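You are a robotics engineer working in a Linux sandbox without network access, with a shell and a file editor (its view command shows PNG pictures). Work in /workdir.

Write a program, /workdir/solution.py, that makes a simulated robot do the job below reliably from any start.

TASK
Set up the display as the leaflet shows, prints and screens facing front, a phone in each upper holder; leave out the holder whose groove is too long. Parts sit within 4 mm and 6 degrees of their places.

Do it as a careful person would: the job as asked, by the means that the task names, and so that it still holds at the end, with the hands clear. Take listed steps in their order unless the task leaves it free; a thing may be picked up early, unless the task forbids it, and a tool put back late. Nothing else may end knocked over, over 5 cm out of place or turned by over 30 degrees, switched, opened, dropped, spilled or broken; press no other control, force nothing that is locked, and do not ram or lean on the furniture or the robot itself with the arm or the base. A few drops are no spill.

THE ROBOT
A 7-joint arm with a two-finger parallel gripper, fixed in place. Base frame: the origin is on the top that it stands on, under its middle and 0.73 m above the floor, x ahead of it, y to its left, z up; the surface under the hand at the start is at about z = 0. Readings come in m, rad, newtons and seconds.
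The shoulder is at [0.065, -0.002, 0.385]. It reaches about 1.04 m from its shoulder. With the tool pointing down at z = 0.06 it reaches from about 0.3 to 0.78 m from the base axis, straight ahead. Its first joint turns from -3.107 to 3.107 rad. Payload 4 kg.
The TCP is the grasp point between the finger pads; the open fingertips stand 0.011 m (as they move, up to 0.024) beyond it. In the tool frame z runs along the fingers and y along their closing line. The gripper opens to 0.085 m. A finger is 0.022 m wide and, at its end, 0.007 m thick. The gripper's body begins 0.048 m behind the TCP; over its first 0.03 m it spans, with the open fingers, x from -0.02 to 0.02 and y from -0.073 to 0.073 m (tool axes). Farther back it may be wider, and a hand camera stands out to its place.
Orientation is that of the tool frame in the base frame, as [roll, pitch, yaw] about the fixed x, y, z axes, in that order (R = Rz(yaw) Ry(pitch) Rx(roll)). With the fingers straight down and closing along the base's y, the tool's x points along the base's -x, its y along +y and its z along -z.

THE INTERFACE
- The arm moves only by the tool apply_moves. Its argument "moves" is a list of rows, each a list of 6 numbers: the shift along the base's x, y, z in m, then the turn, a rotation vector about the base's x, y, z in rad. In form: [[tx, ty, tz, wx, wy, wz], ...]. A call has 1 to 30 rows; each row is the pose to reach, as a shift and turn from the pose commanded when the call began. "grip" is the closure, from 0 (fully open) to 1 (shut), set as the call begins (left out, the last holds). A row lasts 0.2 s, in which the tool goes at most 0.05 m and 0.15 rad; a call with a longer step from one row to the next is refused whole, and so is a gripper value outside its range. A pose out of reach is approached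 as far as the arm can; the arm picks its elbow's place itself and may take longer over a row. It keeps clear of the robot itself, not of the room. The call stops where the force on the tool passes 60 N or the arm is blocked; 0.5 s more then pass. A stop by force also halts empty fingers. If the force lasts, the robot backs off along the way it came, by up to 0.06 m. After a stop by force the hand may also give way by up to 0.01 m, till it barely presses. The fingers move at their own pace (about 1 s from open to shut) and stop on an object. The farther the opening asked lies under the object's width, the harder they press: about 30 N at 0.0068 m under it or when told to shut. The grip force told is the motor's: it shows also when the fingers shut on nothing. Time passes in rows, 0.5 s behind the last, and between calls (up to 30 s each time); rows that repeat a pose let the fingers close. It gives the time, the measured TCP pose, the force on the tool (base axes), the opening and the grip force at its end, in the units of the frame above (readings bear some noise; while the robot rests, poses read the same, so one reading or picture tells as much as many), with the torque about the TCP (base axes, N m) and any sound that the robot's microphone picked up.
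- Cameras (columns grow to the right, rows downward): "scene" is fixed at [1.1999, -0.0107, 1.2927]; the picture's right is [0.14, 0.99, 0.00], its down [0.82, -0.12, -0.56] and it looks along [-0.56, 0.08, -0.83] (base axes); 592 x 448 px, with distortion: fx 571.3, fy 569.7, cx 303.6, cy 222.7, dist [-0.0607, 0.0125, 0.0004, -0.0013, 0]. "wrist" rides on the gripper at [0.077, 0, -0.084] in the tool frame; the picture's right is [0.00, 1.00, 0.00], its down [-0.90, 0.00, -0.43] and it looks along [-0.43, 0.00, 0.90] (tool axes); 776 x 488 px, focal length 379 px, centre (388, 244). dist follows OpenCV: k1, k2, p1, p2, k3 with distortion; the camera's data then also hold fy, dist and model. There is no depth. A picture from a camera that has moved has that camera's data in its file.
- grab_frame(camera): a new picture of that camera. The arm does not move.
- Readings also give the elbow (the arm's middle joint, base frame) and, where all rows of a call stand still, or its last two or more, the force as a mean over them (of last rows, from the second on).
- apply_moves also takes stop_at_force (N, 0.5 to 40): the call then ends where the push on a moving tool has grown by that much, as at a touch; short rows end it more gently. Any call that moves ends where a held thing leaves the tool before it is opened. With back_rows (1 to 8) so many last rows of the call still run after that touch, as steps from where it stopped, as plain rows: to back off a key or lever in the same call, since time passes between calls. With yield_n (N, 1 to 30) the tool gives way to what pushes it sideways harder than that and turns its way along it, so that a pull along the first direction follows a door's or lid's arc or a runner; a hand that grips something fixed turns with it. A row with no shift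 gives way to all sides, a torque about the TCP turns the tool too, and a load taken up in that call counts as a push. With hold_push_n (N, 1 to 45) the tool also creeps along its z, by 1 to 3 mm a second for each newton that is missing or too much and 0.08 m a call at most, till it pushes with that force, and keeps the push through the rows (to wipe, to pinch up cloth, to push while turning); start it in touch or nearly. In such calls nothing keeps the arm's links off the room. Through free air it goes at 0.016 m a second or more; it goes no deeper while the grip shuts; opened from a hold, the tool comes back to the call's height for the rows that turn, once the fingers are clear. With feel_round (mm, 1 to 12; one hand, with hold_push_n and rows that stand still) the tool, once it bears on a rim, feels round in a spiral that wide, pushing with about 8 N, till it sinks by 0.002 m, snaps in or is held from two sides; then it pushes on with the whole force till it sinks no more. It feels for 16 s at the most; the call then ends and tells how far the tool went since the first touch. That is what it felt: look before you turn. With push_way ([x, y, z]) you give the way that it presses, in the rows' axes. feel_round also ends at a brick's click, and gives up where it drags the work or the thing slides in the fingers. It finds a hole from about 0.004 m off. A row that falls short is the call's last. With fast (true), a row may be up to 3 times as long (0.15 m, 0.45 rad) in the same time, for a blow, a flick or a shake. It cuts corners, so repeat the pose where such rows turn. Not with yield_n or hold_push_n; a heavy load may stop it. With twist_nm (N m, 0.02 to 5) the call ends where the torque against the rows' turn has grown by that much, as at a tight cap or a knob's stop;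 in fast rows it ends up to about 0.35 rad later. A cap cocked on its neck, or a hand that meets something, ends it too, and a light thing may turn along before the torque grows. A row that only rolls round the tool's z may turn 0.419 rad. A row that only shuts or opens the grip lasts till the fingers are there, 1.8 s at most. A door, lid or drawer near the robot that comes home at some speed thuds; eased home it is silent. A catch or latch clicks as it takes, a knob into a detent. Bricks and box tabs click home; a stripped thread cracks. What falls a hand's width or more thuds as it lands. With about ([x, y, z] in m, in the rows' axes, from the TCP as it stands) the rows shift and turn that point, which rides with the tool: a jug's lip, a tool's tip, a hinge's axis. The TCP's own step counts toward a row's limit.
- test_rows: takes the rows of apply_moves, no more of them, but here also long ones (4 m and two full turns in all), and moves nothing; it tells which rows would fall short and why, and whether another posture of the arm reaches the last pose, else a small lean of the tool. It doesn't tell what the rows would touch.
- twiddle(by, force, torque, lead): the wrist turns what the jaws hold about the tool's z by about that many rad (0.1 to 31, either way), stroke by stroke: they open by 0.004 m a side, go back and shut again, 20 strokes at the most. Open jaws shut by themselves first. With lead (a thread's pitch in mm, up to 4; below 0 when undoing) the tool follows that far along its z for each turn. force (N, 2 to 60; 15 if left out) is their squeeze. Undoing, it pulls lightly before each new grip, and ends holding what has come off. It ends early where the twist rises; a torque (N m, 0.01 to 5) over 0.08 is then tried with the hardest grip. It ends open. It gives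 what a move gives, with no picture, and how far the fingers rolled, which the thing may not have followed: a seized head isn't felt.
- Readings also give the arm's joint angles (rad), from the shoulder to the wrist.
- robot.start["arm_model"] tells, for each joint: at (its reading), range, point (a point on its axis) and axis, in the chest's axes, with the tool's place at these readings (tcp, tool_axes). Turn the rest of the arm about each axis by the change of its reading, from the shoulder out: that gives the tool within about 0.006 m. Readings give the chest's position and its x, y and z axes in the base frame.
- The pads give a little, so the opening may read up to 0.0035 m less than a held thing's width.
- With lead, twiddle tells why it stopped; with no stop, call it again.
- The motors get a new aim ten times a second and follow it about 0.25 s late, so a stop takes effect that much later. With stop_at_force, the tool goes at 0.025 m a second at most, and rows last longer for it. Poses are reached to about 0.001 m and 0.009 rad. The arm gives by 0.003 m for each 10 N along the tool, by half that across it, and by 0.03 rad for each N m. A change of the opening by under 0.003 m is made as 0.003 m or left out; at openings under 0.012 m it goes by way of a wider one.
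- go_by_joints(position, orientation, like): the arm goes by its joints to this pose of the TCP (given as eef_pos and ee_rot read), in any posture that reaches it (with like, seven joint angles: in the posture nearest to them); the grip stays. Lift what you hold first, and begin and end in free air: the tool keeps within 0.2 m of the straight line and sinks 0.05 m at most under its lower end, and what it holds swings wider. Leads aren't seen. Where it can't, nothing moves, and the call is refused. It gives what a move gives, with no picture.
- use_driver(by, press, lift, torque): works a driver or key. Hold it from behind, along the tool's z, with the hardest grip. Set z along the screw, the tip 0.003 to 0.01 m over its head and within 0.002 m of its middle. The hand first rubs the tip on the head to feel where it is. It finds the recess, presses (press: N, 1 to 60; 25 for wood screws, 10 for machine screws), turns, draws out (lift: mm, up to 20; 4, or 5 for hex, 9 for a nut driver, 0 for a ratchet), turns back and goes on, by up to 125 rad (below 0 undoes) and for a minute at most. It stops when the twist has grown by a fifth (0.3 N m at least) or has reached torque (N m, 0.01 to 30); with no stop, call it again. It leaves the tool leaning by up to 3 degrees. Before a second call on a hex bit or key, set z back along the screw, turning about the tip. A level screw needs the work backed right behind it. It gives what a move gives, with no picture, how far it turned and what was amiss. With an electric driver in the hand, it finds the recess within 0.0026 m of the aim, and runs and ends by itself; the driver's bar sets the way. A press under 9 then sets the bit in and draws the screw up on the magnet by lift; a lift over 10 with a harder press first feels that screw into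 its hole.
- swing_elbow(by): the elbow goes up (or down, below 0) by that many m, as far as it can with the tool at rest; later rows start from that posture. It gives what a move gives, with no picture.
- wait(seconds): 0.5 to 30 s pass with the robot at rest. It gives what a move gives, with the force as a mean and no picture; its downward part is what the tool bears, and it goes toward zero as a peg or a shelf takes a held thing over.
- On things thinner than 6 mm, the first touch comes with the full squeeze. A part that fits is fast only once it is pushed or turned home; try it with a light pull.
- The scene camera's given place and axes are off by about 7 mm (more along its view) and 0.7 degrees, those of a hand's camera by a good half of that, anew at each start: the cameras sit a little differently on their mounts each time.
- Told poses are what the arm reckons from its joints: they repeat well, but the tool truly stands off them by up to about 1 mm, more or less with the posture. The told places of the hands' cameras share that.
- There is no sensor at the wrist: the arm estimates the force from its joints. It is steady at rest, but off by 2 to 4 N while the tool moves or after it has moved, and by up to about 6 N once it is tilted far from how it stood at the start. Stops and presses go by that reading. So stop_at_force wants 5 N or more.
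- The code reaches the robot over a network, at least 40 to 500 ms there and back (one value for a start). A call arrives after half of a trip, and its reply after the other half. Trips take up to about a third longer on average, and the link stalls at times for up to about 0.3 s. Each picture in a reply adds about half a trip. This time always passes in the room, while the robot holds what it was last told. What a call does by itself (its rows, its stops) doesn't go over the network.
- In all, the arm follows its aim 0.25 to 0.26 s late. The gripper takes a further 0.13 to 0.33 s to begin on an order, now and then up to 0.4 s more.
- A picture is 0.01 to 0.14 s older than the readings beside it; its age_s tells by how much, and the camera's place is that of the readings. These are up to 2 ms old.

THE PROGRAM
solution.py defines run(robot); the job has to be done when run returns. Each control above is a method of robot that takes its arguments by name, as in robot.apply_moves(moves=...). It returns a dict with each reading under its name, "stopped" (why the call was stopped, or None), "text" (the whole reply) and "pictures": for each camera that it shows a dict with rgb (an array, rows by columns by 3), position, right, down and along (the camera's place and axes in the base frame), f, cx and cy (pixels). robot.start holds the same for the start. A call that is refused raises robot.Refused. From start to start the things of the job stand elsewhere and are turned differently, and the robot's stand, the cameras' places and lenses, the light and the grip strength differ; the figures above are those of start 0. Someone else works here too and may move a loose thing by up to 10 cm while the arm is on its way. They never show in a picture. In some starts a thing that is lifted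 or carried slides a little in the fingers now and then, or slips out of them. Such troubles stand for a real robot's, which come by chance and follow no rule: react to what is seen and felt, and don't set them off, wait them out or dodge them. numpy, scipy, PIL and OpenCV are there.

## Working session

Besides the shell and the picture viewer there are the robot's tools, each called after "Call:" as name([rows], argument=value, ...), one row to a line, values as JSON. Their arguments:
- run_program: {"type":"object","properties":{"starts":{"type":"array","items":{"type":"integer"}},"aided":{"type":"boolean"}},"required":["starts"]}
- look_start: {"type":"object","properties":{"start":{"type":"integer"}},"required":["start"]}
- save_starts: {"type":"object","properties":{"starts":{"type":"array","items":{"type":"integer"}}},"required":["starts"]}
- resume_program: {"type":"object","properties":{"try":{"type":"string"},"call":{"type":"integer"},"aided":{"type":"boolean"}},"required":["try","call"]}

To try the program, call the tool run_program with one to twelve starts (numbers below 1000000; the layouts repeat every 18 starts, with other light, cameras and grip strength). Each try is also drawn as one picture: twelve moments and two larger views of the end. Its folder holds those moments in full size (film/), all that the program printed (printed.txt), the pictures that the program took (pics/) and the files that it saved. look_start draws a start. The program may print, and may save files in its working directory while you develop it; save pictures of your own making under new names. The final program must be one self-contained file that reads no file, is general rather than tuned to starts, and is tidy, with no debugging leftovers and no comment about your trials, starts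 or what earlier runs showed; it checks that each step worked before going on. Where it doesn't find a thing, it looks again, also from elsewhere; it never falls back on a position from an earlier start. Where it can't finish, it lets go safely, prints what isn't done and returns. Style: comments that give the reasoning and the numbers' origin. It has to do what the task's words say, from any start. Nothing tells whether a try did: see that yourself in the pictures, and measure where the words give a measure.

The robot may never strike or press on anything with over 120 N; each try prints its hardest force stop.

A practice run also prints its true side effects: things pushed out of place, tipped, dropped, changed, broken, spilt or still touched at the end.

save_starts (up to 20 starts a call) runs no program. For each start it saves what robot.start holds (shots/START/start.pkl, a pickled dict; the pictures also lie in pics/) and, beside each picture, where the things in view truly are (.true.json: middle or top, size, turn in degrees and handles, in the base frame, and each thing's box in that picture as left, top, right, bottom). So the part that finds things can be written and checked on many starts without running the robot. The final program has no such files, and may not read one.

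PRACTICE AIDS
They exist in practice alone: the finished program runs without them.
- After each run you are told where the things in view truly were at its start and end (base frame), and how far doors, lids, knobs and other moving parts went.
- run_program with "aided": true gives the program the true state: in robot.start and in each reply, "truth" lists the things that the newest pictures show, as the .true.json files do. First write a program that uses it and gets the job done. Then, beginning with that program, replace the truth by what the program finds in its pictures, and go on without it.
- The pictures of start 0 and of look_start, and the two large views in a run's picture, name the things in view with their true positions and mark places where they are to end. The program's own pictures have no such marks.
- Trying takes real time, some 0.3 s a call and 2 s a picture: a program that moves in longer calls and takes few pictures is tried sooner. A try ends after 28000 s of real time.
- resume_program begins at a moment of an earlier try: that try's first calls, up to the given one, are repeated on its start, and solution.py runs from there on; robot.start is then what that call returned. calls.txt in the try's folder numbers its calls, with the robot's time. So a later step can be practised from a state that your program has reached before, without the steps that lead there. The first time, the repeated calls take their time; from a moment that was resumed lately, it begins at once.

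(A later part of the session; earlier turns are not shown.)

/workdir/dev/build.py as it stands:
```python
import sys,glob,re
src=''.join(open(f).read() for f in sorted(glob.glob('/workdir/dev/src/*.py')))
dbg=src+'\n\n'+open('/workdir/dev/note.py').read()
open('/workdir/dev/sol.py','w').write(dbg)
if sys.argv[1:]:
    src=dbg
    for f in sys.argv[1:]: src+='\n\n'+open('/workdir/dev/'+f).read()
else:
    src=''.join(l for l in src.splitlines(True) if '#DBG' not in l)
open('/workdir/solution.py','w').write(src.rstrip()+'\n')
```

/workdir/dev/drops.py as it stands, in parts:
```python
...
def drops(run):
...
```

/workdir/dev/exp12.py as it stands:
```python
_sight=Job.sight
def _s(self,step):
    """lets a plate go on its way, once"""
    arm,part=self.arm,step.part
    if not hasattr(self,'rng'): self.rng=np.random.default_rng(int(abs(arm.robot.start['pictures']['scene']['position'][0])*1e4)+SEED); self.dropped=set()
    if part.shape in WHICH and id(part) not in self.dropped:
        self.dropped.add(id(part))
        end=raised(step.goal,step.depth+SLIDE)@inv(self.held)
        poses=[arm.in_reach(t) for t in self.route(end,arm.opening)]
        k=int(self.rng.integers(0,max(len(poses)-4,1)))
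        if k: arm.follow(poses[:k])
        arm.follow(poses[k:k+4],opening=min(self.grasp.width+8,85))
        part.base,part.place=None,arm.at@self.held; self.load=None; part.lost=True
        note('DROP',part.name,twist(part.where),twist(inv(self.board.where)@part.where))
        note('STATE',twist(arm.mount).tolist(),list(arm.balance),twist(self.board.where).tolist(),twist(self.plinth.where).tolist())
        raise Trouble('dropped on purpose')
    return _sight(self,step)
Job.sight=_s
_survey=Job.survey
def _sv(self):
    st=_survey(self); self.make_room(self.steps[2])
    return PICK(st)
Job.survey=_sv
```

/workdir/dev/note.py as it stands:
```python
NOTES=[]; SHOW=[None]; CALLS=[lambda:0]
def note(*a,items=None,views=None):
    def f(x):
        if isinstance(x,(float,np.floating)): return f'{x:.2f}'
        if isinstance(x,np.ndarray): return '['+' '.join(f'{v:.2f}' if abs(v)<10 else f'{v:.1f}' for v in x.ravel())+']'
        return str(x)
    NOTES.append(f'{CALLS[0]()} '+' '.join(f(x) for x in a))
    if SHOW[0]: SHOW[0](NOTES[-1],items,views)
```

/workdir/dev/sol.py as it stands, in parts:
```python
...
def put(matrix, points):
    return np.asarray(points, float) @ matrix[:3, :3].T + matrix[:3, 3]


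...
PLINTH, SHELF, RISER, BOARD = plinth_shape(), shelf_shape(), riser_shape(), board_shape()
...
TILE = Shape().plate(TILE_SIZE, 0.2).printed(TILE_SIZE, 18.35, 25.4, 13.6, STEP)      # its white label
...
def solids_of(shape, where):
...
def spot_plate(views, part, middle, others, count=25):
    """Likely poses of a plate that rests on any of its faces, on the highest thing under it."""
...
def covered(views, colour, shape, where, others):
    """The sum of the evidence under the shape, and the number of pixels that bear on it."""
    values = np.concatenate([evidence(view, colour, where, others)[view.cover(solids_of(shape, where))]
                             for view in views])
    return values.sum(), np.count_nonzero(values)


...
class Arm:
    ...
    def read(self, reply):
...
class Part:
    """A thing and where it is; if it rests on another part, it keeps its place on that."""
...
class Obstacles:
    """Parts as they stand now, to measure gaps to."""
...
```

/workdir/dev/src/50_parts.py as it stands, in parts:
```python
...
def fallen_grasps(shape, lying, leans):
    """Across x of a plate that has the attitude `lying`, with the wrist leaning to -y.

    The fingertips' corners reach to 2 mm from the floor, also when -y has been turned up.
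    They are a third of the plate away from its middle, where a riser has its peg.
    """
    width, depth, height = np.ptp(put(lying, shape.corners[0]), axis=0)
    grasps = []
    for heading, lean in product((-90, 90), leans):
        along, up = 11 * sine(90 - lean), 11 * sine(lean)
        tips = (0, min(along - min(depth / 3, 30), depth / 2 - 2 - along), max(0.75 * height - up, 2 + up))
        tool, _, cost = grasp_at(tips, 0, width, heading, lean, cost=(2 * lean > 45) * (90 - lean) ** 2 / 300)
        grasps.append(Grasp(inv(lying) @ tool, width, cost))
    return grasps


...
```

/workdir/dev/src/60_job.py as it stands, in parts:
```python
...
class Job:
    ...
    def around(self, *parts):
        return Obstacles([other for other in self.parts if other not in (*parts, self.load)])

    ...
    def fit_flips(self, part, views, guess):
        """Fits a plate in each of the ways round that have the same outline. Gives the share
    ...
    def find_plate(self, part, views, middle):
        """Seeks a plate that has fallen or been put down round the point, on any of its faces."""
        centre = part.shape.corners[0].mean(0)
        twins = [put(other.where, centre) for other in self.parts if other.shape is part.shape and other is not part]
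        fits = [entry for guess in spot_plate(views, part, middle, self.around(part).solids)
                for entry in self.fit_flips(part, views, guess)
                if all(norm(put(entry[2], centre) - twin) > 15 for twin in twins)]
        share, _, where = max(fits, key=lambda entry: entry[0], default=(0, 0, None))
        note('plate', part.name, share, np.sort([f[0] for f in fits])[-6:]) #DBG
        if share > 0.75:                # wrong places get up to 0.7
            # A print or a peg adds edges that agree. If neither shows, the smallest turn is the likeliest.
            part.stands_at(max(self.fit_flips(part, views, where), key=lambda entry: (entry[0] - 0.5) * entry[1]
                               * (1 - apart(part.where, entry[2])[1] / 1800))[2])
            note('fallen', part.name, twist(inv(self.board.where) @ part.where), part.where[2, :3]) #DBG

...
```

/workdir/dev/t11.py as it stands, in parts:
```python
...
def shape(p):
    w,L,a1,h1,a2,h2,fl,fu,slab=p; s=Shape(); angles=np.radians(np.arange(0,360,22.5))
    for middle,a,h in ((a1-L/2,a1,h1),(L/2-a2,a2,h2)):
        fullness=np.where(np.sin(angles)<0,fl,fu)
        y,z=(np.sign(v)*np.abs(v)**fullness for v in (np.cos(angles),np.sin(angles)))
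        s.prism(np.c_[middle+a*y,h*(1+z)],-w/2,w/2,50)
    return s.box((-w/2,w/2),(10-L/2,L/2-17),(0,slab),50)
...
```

```bash
cd /workdir/dev; cat src/20_shapes.py
```

```text
# --------------------------------------------------------------------------------- shapes

# Kinds of edge: any change, dark to bright, a bright line, and the rim of a felt-lined pad.
ANY, STEP, LINE, FELT = range(4)


class Shape:
    """Convex solids, which hide things and get in the way, and the edges a camera sees."""

    def __init__(self):
        self.corners = []               # of each solid
        self.planes = []                # of each solid: outward normals and offsets
        self.edges = np.zeros((0, 8))   # samples: point, direction, kind, weight; none if it is rounded
        self.skin = np.zeros((0, 3))    # points all over the surface

    def prism(self, profile, left, right, spacing=5):
        """Adds a solid with a convex, anticlockwise profile in (y, z), from x = left to right."""
        profile = np.array(profile, float)
        sides = np.roll(profile, -1, 0) - profile
        normals = np.c_[np.zeros(len(sides)), sides[:, 1], -sides[:, 0]] / norm(sides, axis=1)[:, None]
        self.planes.append(np.r_[np.c_[normals, -(normals[:, 1:] * profile).sum(1)],
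                                 [[-1, 0, 0, left], [1, 0, 0, -right]]])
        self.corners.append(np.array([(x, y, z) for x in (left, right) for y, z in profile]))
        rim = np.concatenate([np.linspace(a, a + side, int(norm(side) / spacing) + 1, endpoint=False)
                              for a, side in zip(profile, sides)])
        rings = int(np.ptp(profile, axis=0).min() / 2 / spacing) + 1
        face = np.concatenate([rim + (rim.mean(0) - rim) * k / rings for k in range(1, rings + 1)])
        layers = [(x, rim) for x in np.linspace(left, right, int((right - left) / spacing) + 2)]
        self.skin = np.concatenate([self.skin] + [np.c_[np.full(len(points), x), points]
                                                  for x, points in layers + [(left, face), (right, face)]])
        return self

    def box(self, xs, ys, zs, spacing=5):
        (left, right), (front, back), (low, high) = sorted(xs), sorted(ys), sorted(zs)
        return self.prism([(front, low), (back, low), (back, high), (front, high)], left, right, spacing)

    def block(self, middle, size, spacing=5):
        """Adds a box that stands on the point `middle`."""
        (x, y, z), (width, depth, height) = middle, size
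        return self.box((x - width / 2, x + width / 2), (y - depth / 2, y + depth / 2), (z, z + height), spacing)

    def line(self, start, end, kind=ANY):
        """Adds an edge. A short one weighs as much as a long one, for it tells as much."""
        start, end = np.array(start, float), np.array(end, float)
        length = norm(end - start)
        count = int(np.clip(length / 2.5, min(7, max(1, length - 2)), 30))
        points = start + np.outer(np.arange(1, count + 1) / (count + 1), end - start)
        about = [*(end - start) / length, kind, 1 / max(count, 7)]
        self.edges = np.r_[self.edges, np.c_[points, np.tile(about, (count, 1))]]
        return self

    def outline(self, corners, kind=ANY):
        for start, end in zip(corners, corners[1:] + corners[:1]):
            self.line(start, end, kind)
        return self

    def rectangle(self, middle, size, kind=ANY):
        (x, y, z), (width, depth) = middle, size
        return self.outline([(x + i * width / 2, y + j * depth / 2, z)
                             for i, j in ((-1, -1), (1, -1), (1, 1), (-1, 1))], kind)

    def circle(self, middle, diameter, kind=ANY):
        return self.outline([np.add(middle, (diameter / 2 * np.cos(a), diameter / 2 * np.sin(a), 0))
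                             for a in np.radians(np.arange(0, 360, 30))], kind)

    def plate(self, size, inset=0):
        """Adds a box on the origin with its twelve edges, which show `inset` if they are rounded."""
        width, depth, height = np.subtract(size, 2 * inset)
        for i, j in product((-0.5, 0.5), repeat=2):
            self.line((i * width, j * depth, inset), (i * width, j * depth, inset + height))
        self.rectangle((0, 0, inset), (width, depth)).rectangle((0, 0, inset + height), (width, depth))
        return self.block((0, 0, inset), (width, depth, height))

    def printed(self, size, half_width, start, end, kind):
        """Adds a rectangle on a plate's front. For a STEP, start is below if it is dark inside."""
        return self.outline([(i * half_width, -size[1] / 2, z)
                             for i, z in ((-1, start), (1, start), (1, end), (-1, end))], kind)


# The kit's measures, taken from calibrated close pictures; the depths by touch.
BOARD_TOP = 12                          # the ware board, on which the parts are laid out
PLINTH_SIZE = (300, 245, 18)
SHELF_SIZE = (300, 118, 12)
SIGN_BLOCK = (92, 28, 22)               # on the shelf's middle; it carries the sign's slot
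RISER_SIZE = (12, 90, 78)
PEG = (8, 11)                           # diameter and height, on the riser's top
SIGN_SIZE = (80, 6, 100)
TILE_SIZE = (48, 6, 30)
PHONE_SIZE = (71, 10, 146)
HOLDER_WIDTH, HOLDER_LENGTH, LONG_HOLDER_LENGTH = 60, 74, 86
PAD = (64, 78)                          # a holder's place: a felt-lined recess
PLINTH_Y = 20                           # the plinth stands this far behind the board's middle
RISER_X, RISER_Y = 135, 63.5
LOWER_X, LOWER_PAD_Y, LOWER_TILE_Y = 60, -50, -108
UPPER_X, UPPER_PAD_Y, UPPER_TILE_Y = 85, 12, -46
PAD_DEPTH, TILE_DEPTH, RISER_DEPTH, SIGN_DEPTH = 3, 8, 13, 14
PLAY = 1                                # by which a slot is wider and longer than its part

# The racks that are fixed to the ware board, from the board's middle.
RISER_RACKS = [(-255, 100), (-197, 100)]
SIGN_RACK = (-227.5, 5)
TILE_RACKS = [(-267.5, -70), (-192.5, -70), (-267.5, -130), (-192.5, -130)]
PHONE_RACKS = [(240, 115), (355, 115)]


def deck(size, pad_x, pad_y, tile_y):
    """What plinth and shelf share: a board with two pads and a tile's slot before each."""
    top = size[2]
    shape = Shape().block((0, 0, 0), size, 8).rectangle((0, 0, top), size[:2])
    for side in (-1, 1):
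        shape.rectangle((side * pad_x, pad_y, top), PAD, FELT)
        shape.rectangle((side * pad_x, tile_y, top), np.add(TILE_SIZE[:2], PLAY), STEP)
    return shape


def plinth_shape():
    shape = deck(PLINTH_SIZE, LOWER_X, LOWER_PAD_Y, LOWER_TILE_Y)
    for side in (-1, 1):
        shape.rectangle((side * RISER_X, RISER_Y, PLINTH_SIZE[2]), np.add(RISER_SIZE[:2], PLAY), STEP)
    return shape


def shelf_shape():
    shape = deck(SHELF_SIZE, UPPER_X, UPPER_PAD_Y, UPPER_TILE_Y).block((0, 0, SHELF_SIZE[2]), SIGN_BLOCK)
    top = SHELF_SIZE[2] + SIGN_BLOCK[2]
    shape.rectangle((0, 0, top), SIGN_BLOCK[:2]).rectangle((0, 0, top), np.add(SIGN_SIZE[:2], PLAY), STEP)
    for side in (-1, 1):
        shape.circle((side * RISER_X, 0, SHELF_SIZE[2]), PEG[0] + PLAY, STEP)
    return shape


def riser_shape():
    return Shape().plate(RISER_SIZE, 0.1).block((0, 0, RISER_SIZE[2]), (PEG[0], PEG[0], PEG[1]))


def fallen_riser_shape(up):
    """With its round peg's outline from above. That is too vague to measure by, but tells the top."""
    foot, tip, across = (0, 0, RISER_SIZE[2]), (0, 0, RISER_SIZE[2] + PEG[1]), np.cross(up, (0, 0, PEG[0] / 2))
    return riser_shape().outline([foot - across, tip - across, tip + across, foot + across])


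def holder_shape(length):
    """A clay slab rolled up at both ends: 21 x 28 mm in front, 34 x 41 mm behind. Its outline
    lies 0.4 mm inside the bumps of its glaze."""
    shape, side, end = Shape(), HOLDER_WIDTH / 2 - 0.4, length / 2 - 0.4
    angles = np.radians(np.arange(0, 360, 22.5))
    for middle, half_length, half_height in ((10.5 - end, 10.5, 13.8), (end - 17, 17, 20.2)):
        fullness = np.where(np.sin(angles) < 0, 0.78, 0.95)   # the rolls are squarer below
        y, z = (np.sign(v) * np.abs(v) ** fullness for v in (np.cos(angles), np.sin(angles)))
        shape.prism(np.c_[middle + half_length * y, half_height * (1 + z)], -side, side)
    return shape.box((-side, side), (10.5 - end, end - 17), (0, 4.5))


def room_shape():
    """From the plinth: the table, and a wedge that holds the leaflet behind the ware board."""
    return (Shape().block((0, 0, -BOARD_TOP - 50), (3000, 3000, 50), 1000)
            .prism([(155, -BOARD_TOP), (480, -BOARD_TOP), (480, 265), (350, 265)], -700, -50, 40))


def board_shape():
    """The ware board and its racks, with the origin on its top."""
    shape = Shape().block((0, 0, -BOARD_TOP), (880, 350, BOARD_TOP), 100).rectangle((0, 0, 0), (880, 350))
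    for places, size in ((RISER_RACKS, (27, 105, 12)), ([SIGN_RACK], (95, 21, 30)),
                         (TILE_RACKS, (63, 20, 8)), (PHONE_RACKS, (86, 25, 30))):
        for x, y in places:
            shape.block((x, y, 0), size, 100)
    return shape


PLINTH, SHELF, RISER, BOARD = plinth_shape(), shelf_shape(), riser_shape(), board_shape()
SIGN = Shape().plate(SIGN_SIZE, 0.2).printed(SIGN_SIZE, 35.9, 20.3, 95.7, LINE)       # its white border
TILE = Shape().plate(TILE_SIZE, 0.2).printed(TILE_SIZE, 18.35, 25.4, 13.6, STEP)      # its white label
PHONE = (Shape().plate(PHONE_SIZE, 0.5).printed(PHONE_SIZE, 33, 2.6, 143.4, STEP)     # its dark glass
         .printed(PHONE_SIZE, 29.9, 138.6, 7.2, STEP))                                # and its lit screen
ROOM = room_shape()
# The robot's mounting plate, with the arm's foot and a mast on it.
ROBOT = (Shape().box((-120, 120), (-130, 215), (0, 102), 20).block((65, 0, 100), (100, 100, 350), 40)
         .block((-60, 165, 100), (80, 80, 900), 40))
HOLDER, LONG_HOLDER = holder_shape(HOLDER_LENGTH), holder_shape(LONG_HOLDER_LENGTH)
FULL_OPENING = 85


def fingertip(opening):
    """How far the tips stand beyond the TCP: 24 shut, 11 open; they swing on 57 mm links."""
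    return 24 - 57.2 + np.sqrt(57.2 ** 2 - (opening / 2 - 5.6) ** 2)


def hand_shape(opening, known={}):
    """The hand in the tool's frame. A rib doubles each finger's thickness just behind its tip."""
    opening = round(float(opening) * 2) / 2
    if opening not in known:
        half, tip, shape = opening / 2, fingertip(opening), Shape()
        for side in (-1, 1):
            shape.box((-11, 11), (side * half, side * (half + 7)), (tip - 38, tip), 4)
            shape.box((-8, 8), (side * (half + 7), side * (half + 14)), (tip - 40, tip - 4), 4)
            shape.box((-15, 15), (side * half, side * min(half + 34, 73)), (-48, tip - 38), 6)
        shape.box((-20, 20), (-73, 73), (-90, -48), 7)
        shape.box((-36, 36), (-36, 36), (-150, -78), 10)     # the gripper's round base
        shape.box((-42, 42), (-42, 42), (-320, -150), 20)    # the wrist
        shape.box((-88, -42), (-50, 50), (-225, -165), 15)   # a housing on the wrist
        shape.box((40, 92), (-23, 23), (-125, -76), 7)       # the camera
        shape.box((-54, 40), (-20, 20), (-110, -83), 7)      # its bracket, which stands out behind
        known[opening] = shape
    return known[opening]


def resting(shape, turned):
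    """A plate turned this way, with the middle of what is then its underside on the origin."""
    corners = put(turned, shape.corners[0])
    return pose((*-corners.mean(0)[:2], -corners[:, 2].min())) @ turned


def attitude(shape, where):
    """A part's pose in the upright frame that lies in the middle of the face on which it rests."""
    axis = np.abs(where[2, :3]).argmax()
    up = np.eye(3)[axis] * np.sign(where[2, axis])
    if up[2] > 0:
        return np.eye(4)
    return resting(shape, pose(turn=(180, 0, 0) if up[2] else np.cross(up, (0, 0, 90))))


Solid = namedtuple("Solid", "planes corners middle radius")


def solids_of(shape, where):
    back, solids = inv(where), []
    for planes, corners in zip(shape.planes, shape.corners):
        corners = put(where, corners)
        middle = corners.mean(0)
        solids.append(Solid(planes @ back, corners, middle, norm(corners - middle, axis=1).max()))
    return solids


def clearance(points, solids, enough=40):
    """The least distance of the points from the solids (never too much), up to `enough`."""
    least, low, high = enough, points.min(0), points.max(0)
    for planes, corners, _, _ in solids:
        if (corners.min(0) < high + least).all() and (corners.max(0) > low - least).all():
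            least = min(least, (planes[:, :3] @ points.T + planes[:, 3:]).max(0).min())
    return least


def hidden(points, eye, solids):
    """Which points the solids hide from the eye. A solid doesn't hide its own surface."""
    result = np.zeros(len(points), bool)
    for planes, *_ in solids:
        start = planes[:, :3] @ eye + planes[:, 3] + 0.3
        rate = (points - eye) @ planes[:, :3].T
        rate[np.abs(rate) < 1e-9] = 1e-9
        crossing = -start / rate
        enters = np.where(rate < 0, crossing, 0).max(1)
        leaves = np.where(rate > 0, crossing, 1).min(1)
        result |= (enters < np.minimum(leaves, 1)) & (enters > 0)
    return result
```

```bash
cd /workdir/dev; python3 - <<'E'
import re
p='src/50_parts.py'; s=open(p).read()
s=s.replace("max(0.75 * height - up, 2 + up))","max(0.75 * height - 3 - up, 2 + up))")
open(p,'w').write(s)
p='src/60_job.py'; s=open(p).read()
old='''        centre = part.shape.corners[0].mean(0)
        twins = [put(other.where, centre) for other in self.parts if other.shape is part.shape and other is not part]
        fits = [entry for guess in spot_plate(views, part, middle, self.around(part).solids)
                for entry in self.fit_flips(part, views, guess)
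                if all(norm(put(entry[2], centre) - twin) > 15 for twin in twins)]
'''
new='''        centre, others = part.shape.corners[0].mean(0), self.around(part).solids
        twins = [put(other.where, centre) for other in self.parts if other.shape is part.shape and other is not part]
        guesses = [guess for guess in spot_plate(views, part, middle, others)
                   if not part.colour or covered(views, part.colour, part.shape, guess, others)[0] > 0]
        fits = [entry for guess in guesses for entry in self.fit_flips(part, views, guess)
                if all(norm(put(entry[2], centre) - twin) > 15 for twin in twins)]
'''
assert old in s
s=s.replace(old,new)
open(p,'w').write(s)
E
cat > cfg.py <<'E'
SEED=2; WHICH=(TILE,); PICK=lambda st:[st[0],st[1]]
Job.inspect=lambda s,x:None
E
python3 build.py hook.py exp12.py cfg.py; cat t42.py
```

```text
from t41 import *
C={(r,i):c for r,i,c in pickle.load(open('cands.pkl','rb'))}
PEGGED=Shape().plate(RISER_SIZE,0.1).block((0,0,78),(8,8,11)).outline([(0,-4,78),(0,-4,89),(0,4,89),(0,4,78)])
PEGGED=Shape().plate(RISER_SIZE,0.1).line((0,-4,78),(0,-4,89)).line((0,4,78),(0,4,89)).line((0,-4,89),(0,4,89))
ims=[]
for run in RUNS:
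    for d in drops(run):
        parts=scene(d); shape=SH.get(d['name'],TILE); shape=PEGGED if shape is RISER else shape
        part=Part(d['name'],shape,d['at']); others=Obstacles(parts).solids; V=d['views']
        tc=np.array(d['truth']['centre'])*1e3; mid=pose(shape.corners[0].mean(0)); res=[]; t=time.time()
        for k,g in enumerate(C[run,d['i']]):
            if any(p.shape is SH.get(d['name'],TILE) and norm(put(p.where,mid[:3,3])-put(g,mid[:3,3]))<15 for p in parts): continue
            row=[]
            for turn in ((0,0,0),(180,0,0),(0,180,0),(0,0,180)):
                w=g@mid@pose(turn=turn)@inv(mid); a=attitude(shape,w)
                off,share,count=refine(V,[w@inv(a)]*3,part,a,others,(4,4,4,5,5,5),reaches=(6,4,2.5,1.5))
                row.append((share*(count>100),count,w@inv(a)@untwist(off)@a))
            res.append((max(r[0] for r in row),k,row))
        res.sort(key=lambda r:-r[0])
        if not res: continue
        err=lambda w:norm(put(w,(0,0,shape.edges[:,2].max()/2))-tc)
        row=res[0][2]; wrong=[r[0] for r in res if min(err(x[2]) for x in r[2])>10]
        print(run[2:],d['i'],d['name'][:6],f'{time.time()-t:.0f}s',res[0][1],[f'{s:.2f}/{c}/{err(w):.0f}' for s,c,w in row],'wrong',np.round(wrong[:2],2),'tilt',d['truth']['tilt'],flush=True)
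        w=max(row,key=lambda r:(r[0]-.6)*r[1])[2]
        v=min(V,key=lambda v:norm(v.project(tc)-(388,200))); ims.append(crop(draw(v,[(shape,w,(0,255,0))],2),v.project(tc),260,240,2))
sheet(ims,6)
```

```bash
cd /workdir/dev; sed -n 1,25p t41.py; cat > t43.py <<'E'
from drops import *
for run in sys.argv[1:]:
    for d in drops(run):
        if 'tile' not in d['name']: continue
        colour=d['name'].split()[0]
        board=Part('b',BOARD,d['board']); pl=Part('p',PLINTH,d['plinth'])
        others=Obstacles([board,pl]).solids; V=d['views']
        for v in V: v.wood=solids_of(BOARD,d['board'])[:1]
        tc=np.array(d['truth']['centre'])*1e3
        part=Part(d['name'],TILE,d['at'],colour=colour)
        G=spot_plate(V,part,tc+(10,10,0),others)
        out=[(norm(put(g,(0,0,15))-tc),np.divide(*covered(V,colour,TILE,g,others))) for g in G]
        print(run,d['i'],colour,'right',np.round([f for e,f in out if e<6],2),'wrong max',np.round(max([f for e,f in out if e>35],default=-9),2))
E
python3 t43.py 045_start0 045_start4 045_start7
```

```text
from drops import *
SH={'riser':RISER,'sign':SIGN,'phone':PHONE}
TS={'display riser':RISER,'green sign':SIGN,'dummy phone':PHONE,'display shelf':SHELF}
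def scene(d):
    B=d['board']; parts=[Part('robot',ROBOT,np.eye(4)),Part('p',PLINTH,d['plinth']),Part('b',BOARD,B),Part('r',ROOM,B@pose((0,PLINTH_Y,0)))]
    log=load(d['run']); last={}
    for n,k,r in log[:d['i']+8]:
        c={}
        for t in r.get('truth') or []: c.setdefault(t['name'],[]).append(t)
        for n_,ts in c.items():
            if n_ in('display riser','dummy phone') and len(ts)<2 and n_ in last: continue
            last[n_]=ts
    for n_,ts in last.items():
        for t in ts:
            if t['tilt']>10 or t is d['truth'] or norm(np.subtract(t['centre'],d['truth']['centre']))<.003: continue
            sh=TS.get(n_) or (TILE if 'tile' in n_ else HOLDER if 'holder' in n_ else None)
            if sh: parts.append(Part(n_,sh,pose((*np.array(t['centre'][:2])*1e3,t['foot_top_z'][0]*1e3),(0,0,t['yaw']+(90 if sh is HOLDER else 0)))))
    return parts
RUNS=[f'041_start{s}' for s in(0,2,4,6,7,12)]+[f'042_start{s}' for s in (0,2,5,8,13)]
if __name__=='__main__':
  D=[]
  for run in RUNS:
    for d in drops(run):
        d['parts']=scene(d); part=Part(d['name'],SH.get(d['name'],TILE),d['at']); others=Obstacles(d['parts']).solids
        mid=put(d['at'],part.shape.skin.mean(0)); tc=np.array(d['truth']['centre'])*1e3
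045_start0 218 yellow right [0.16 0.16 0.15 0.12] wrong max -0.36
045_start0 306 purple right [0.49 0.48] wrong max -0.82
045_start0 398 white right [0.66 0.65 0.66 0.61 0.64] wrong max 0.87
045_start4 252 yellow right [0.35 0.35 0.4  0.36 0.29 0.15 0.13] wrong max -0.51
045_start4 305 purple right [0.55] wrong max -0.8
045_start7 209 yellow right [0.64 0.62 0.61 0.54 0.57 0.51] wrong max -0.21
045_start7 296 purple right [0.2  0.16 0.17 0.12 0.  ] wrong max -0.03
045_start7 330 white right [0.68 0.63 0.64 0.6  0.58 0.52] wrong max -0.87
```

```bash
cd /workdir/dev; python3 build.py hook.py
```

```text
(no output)
```

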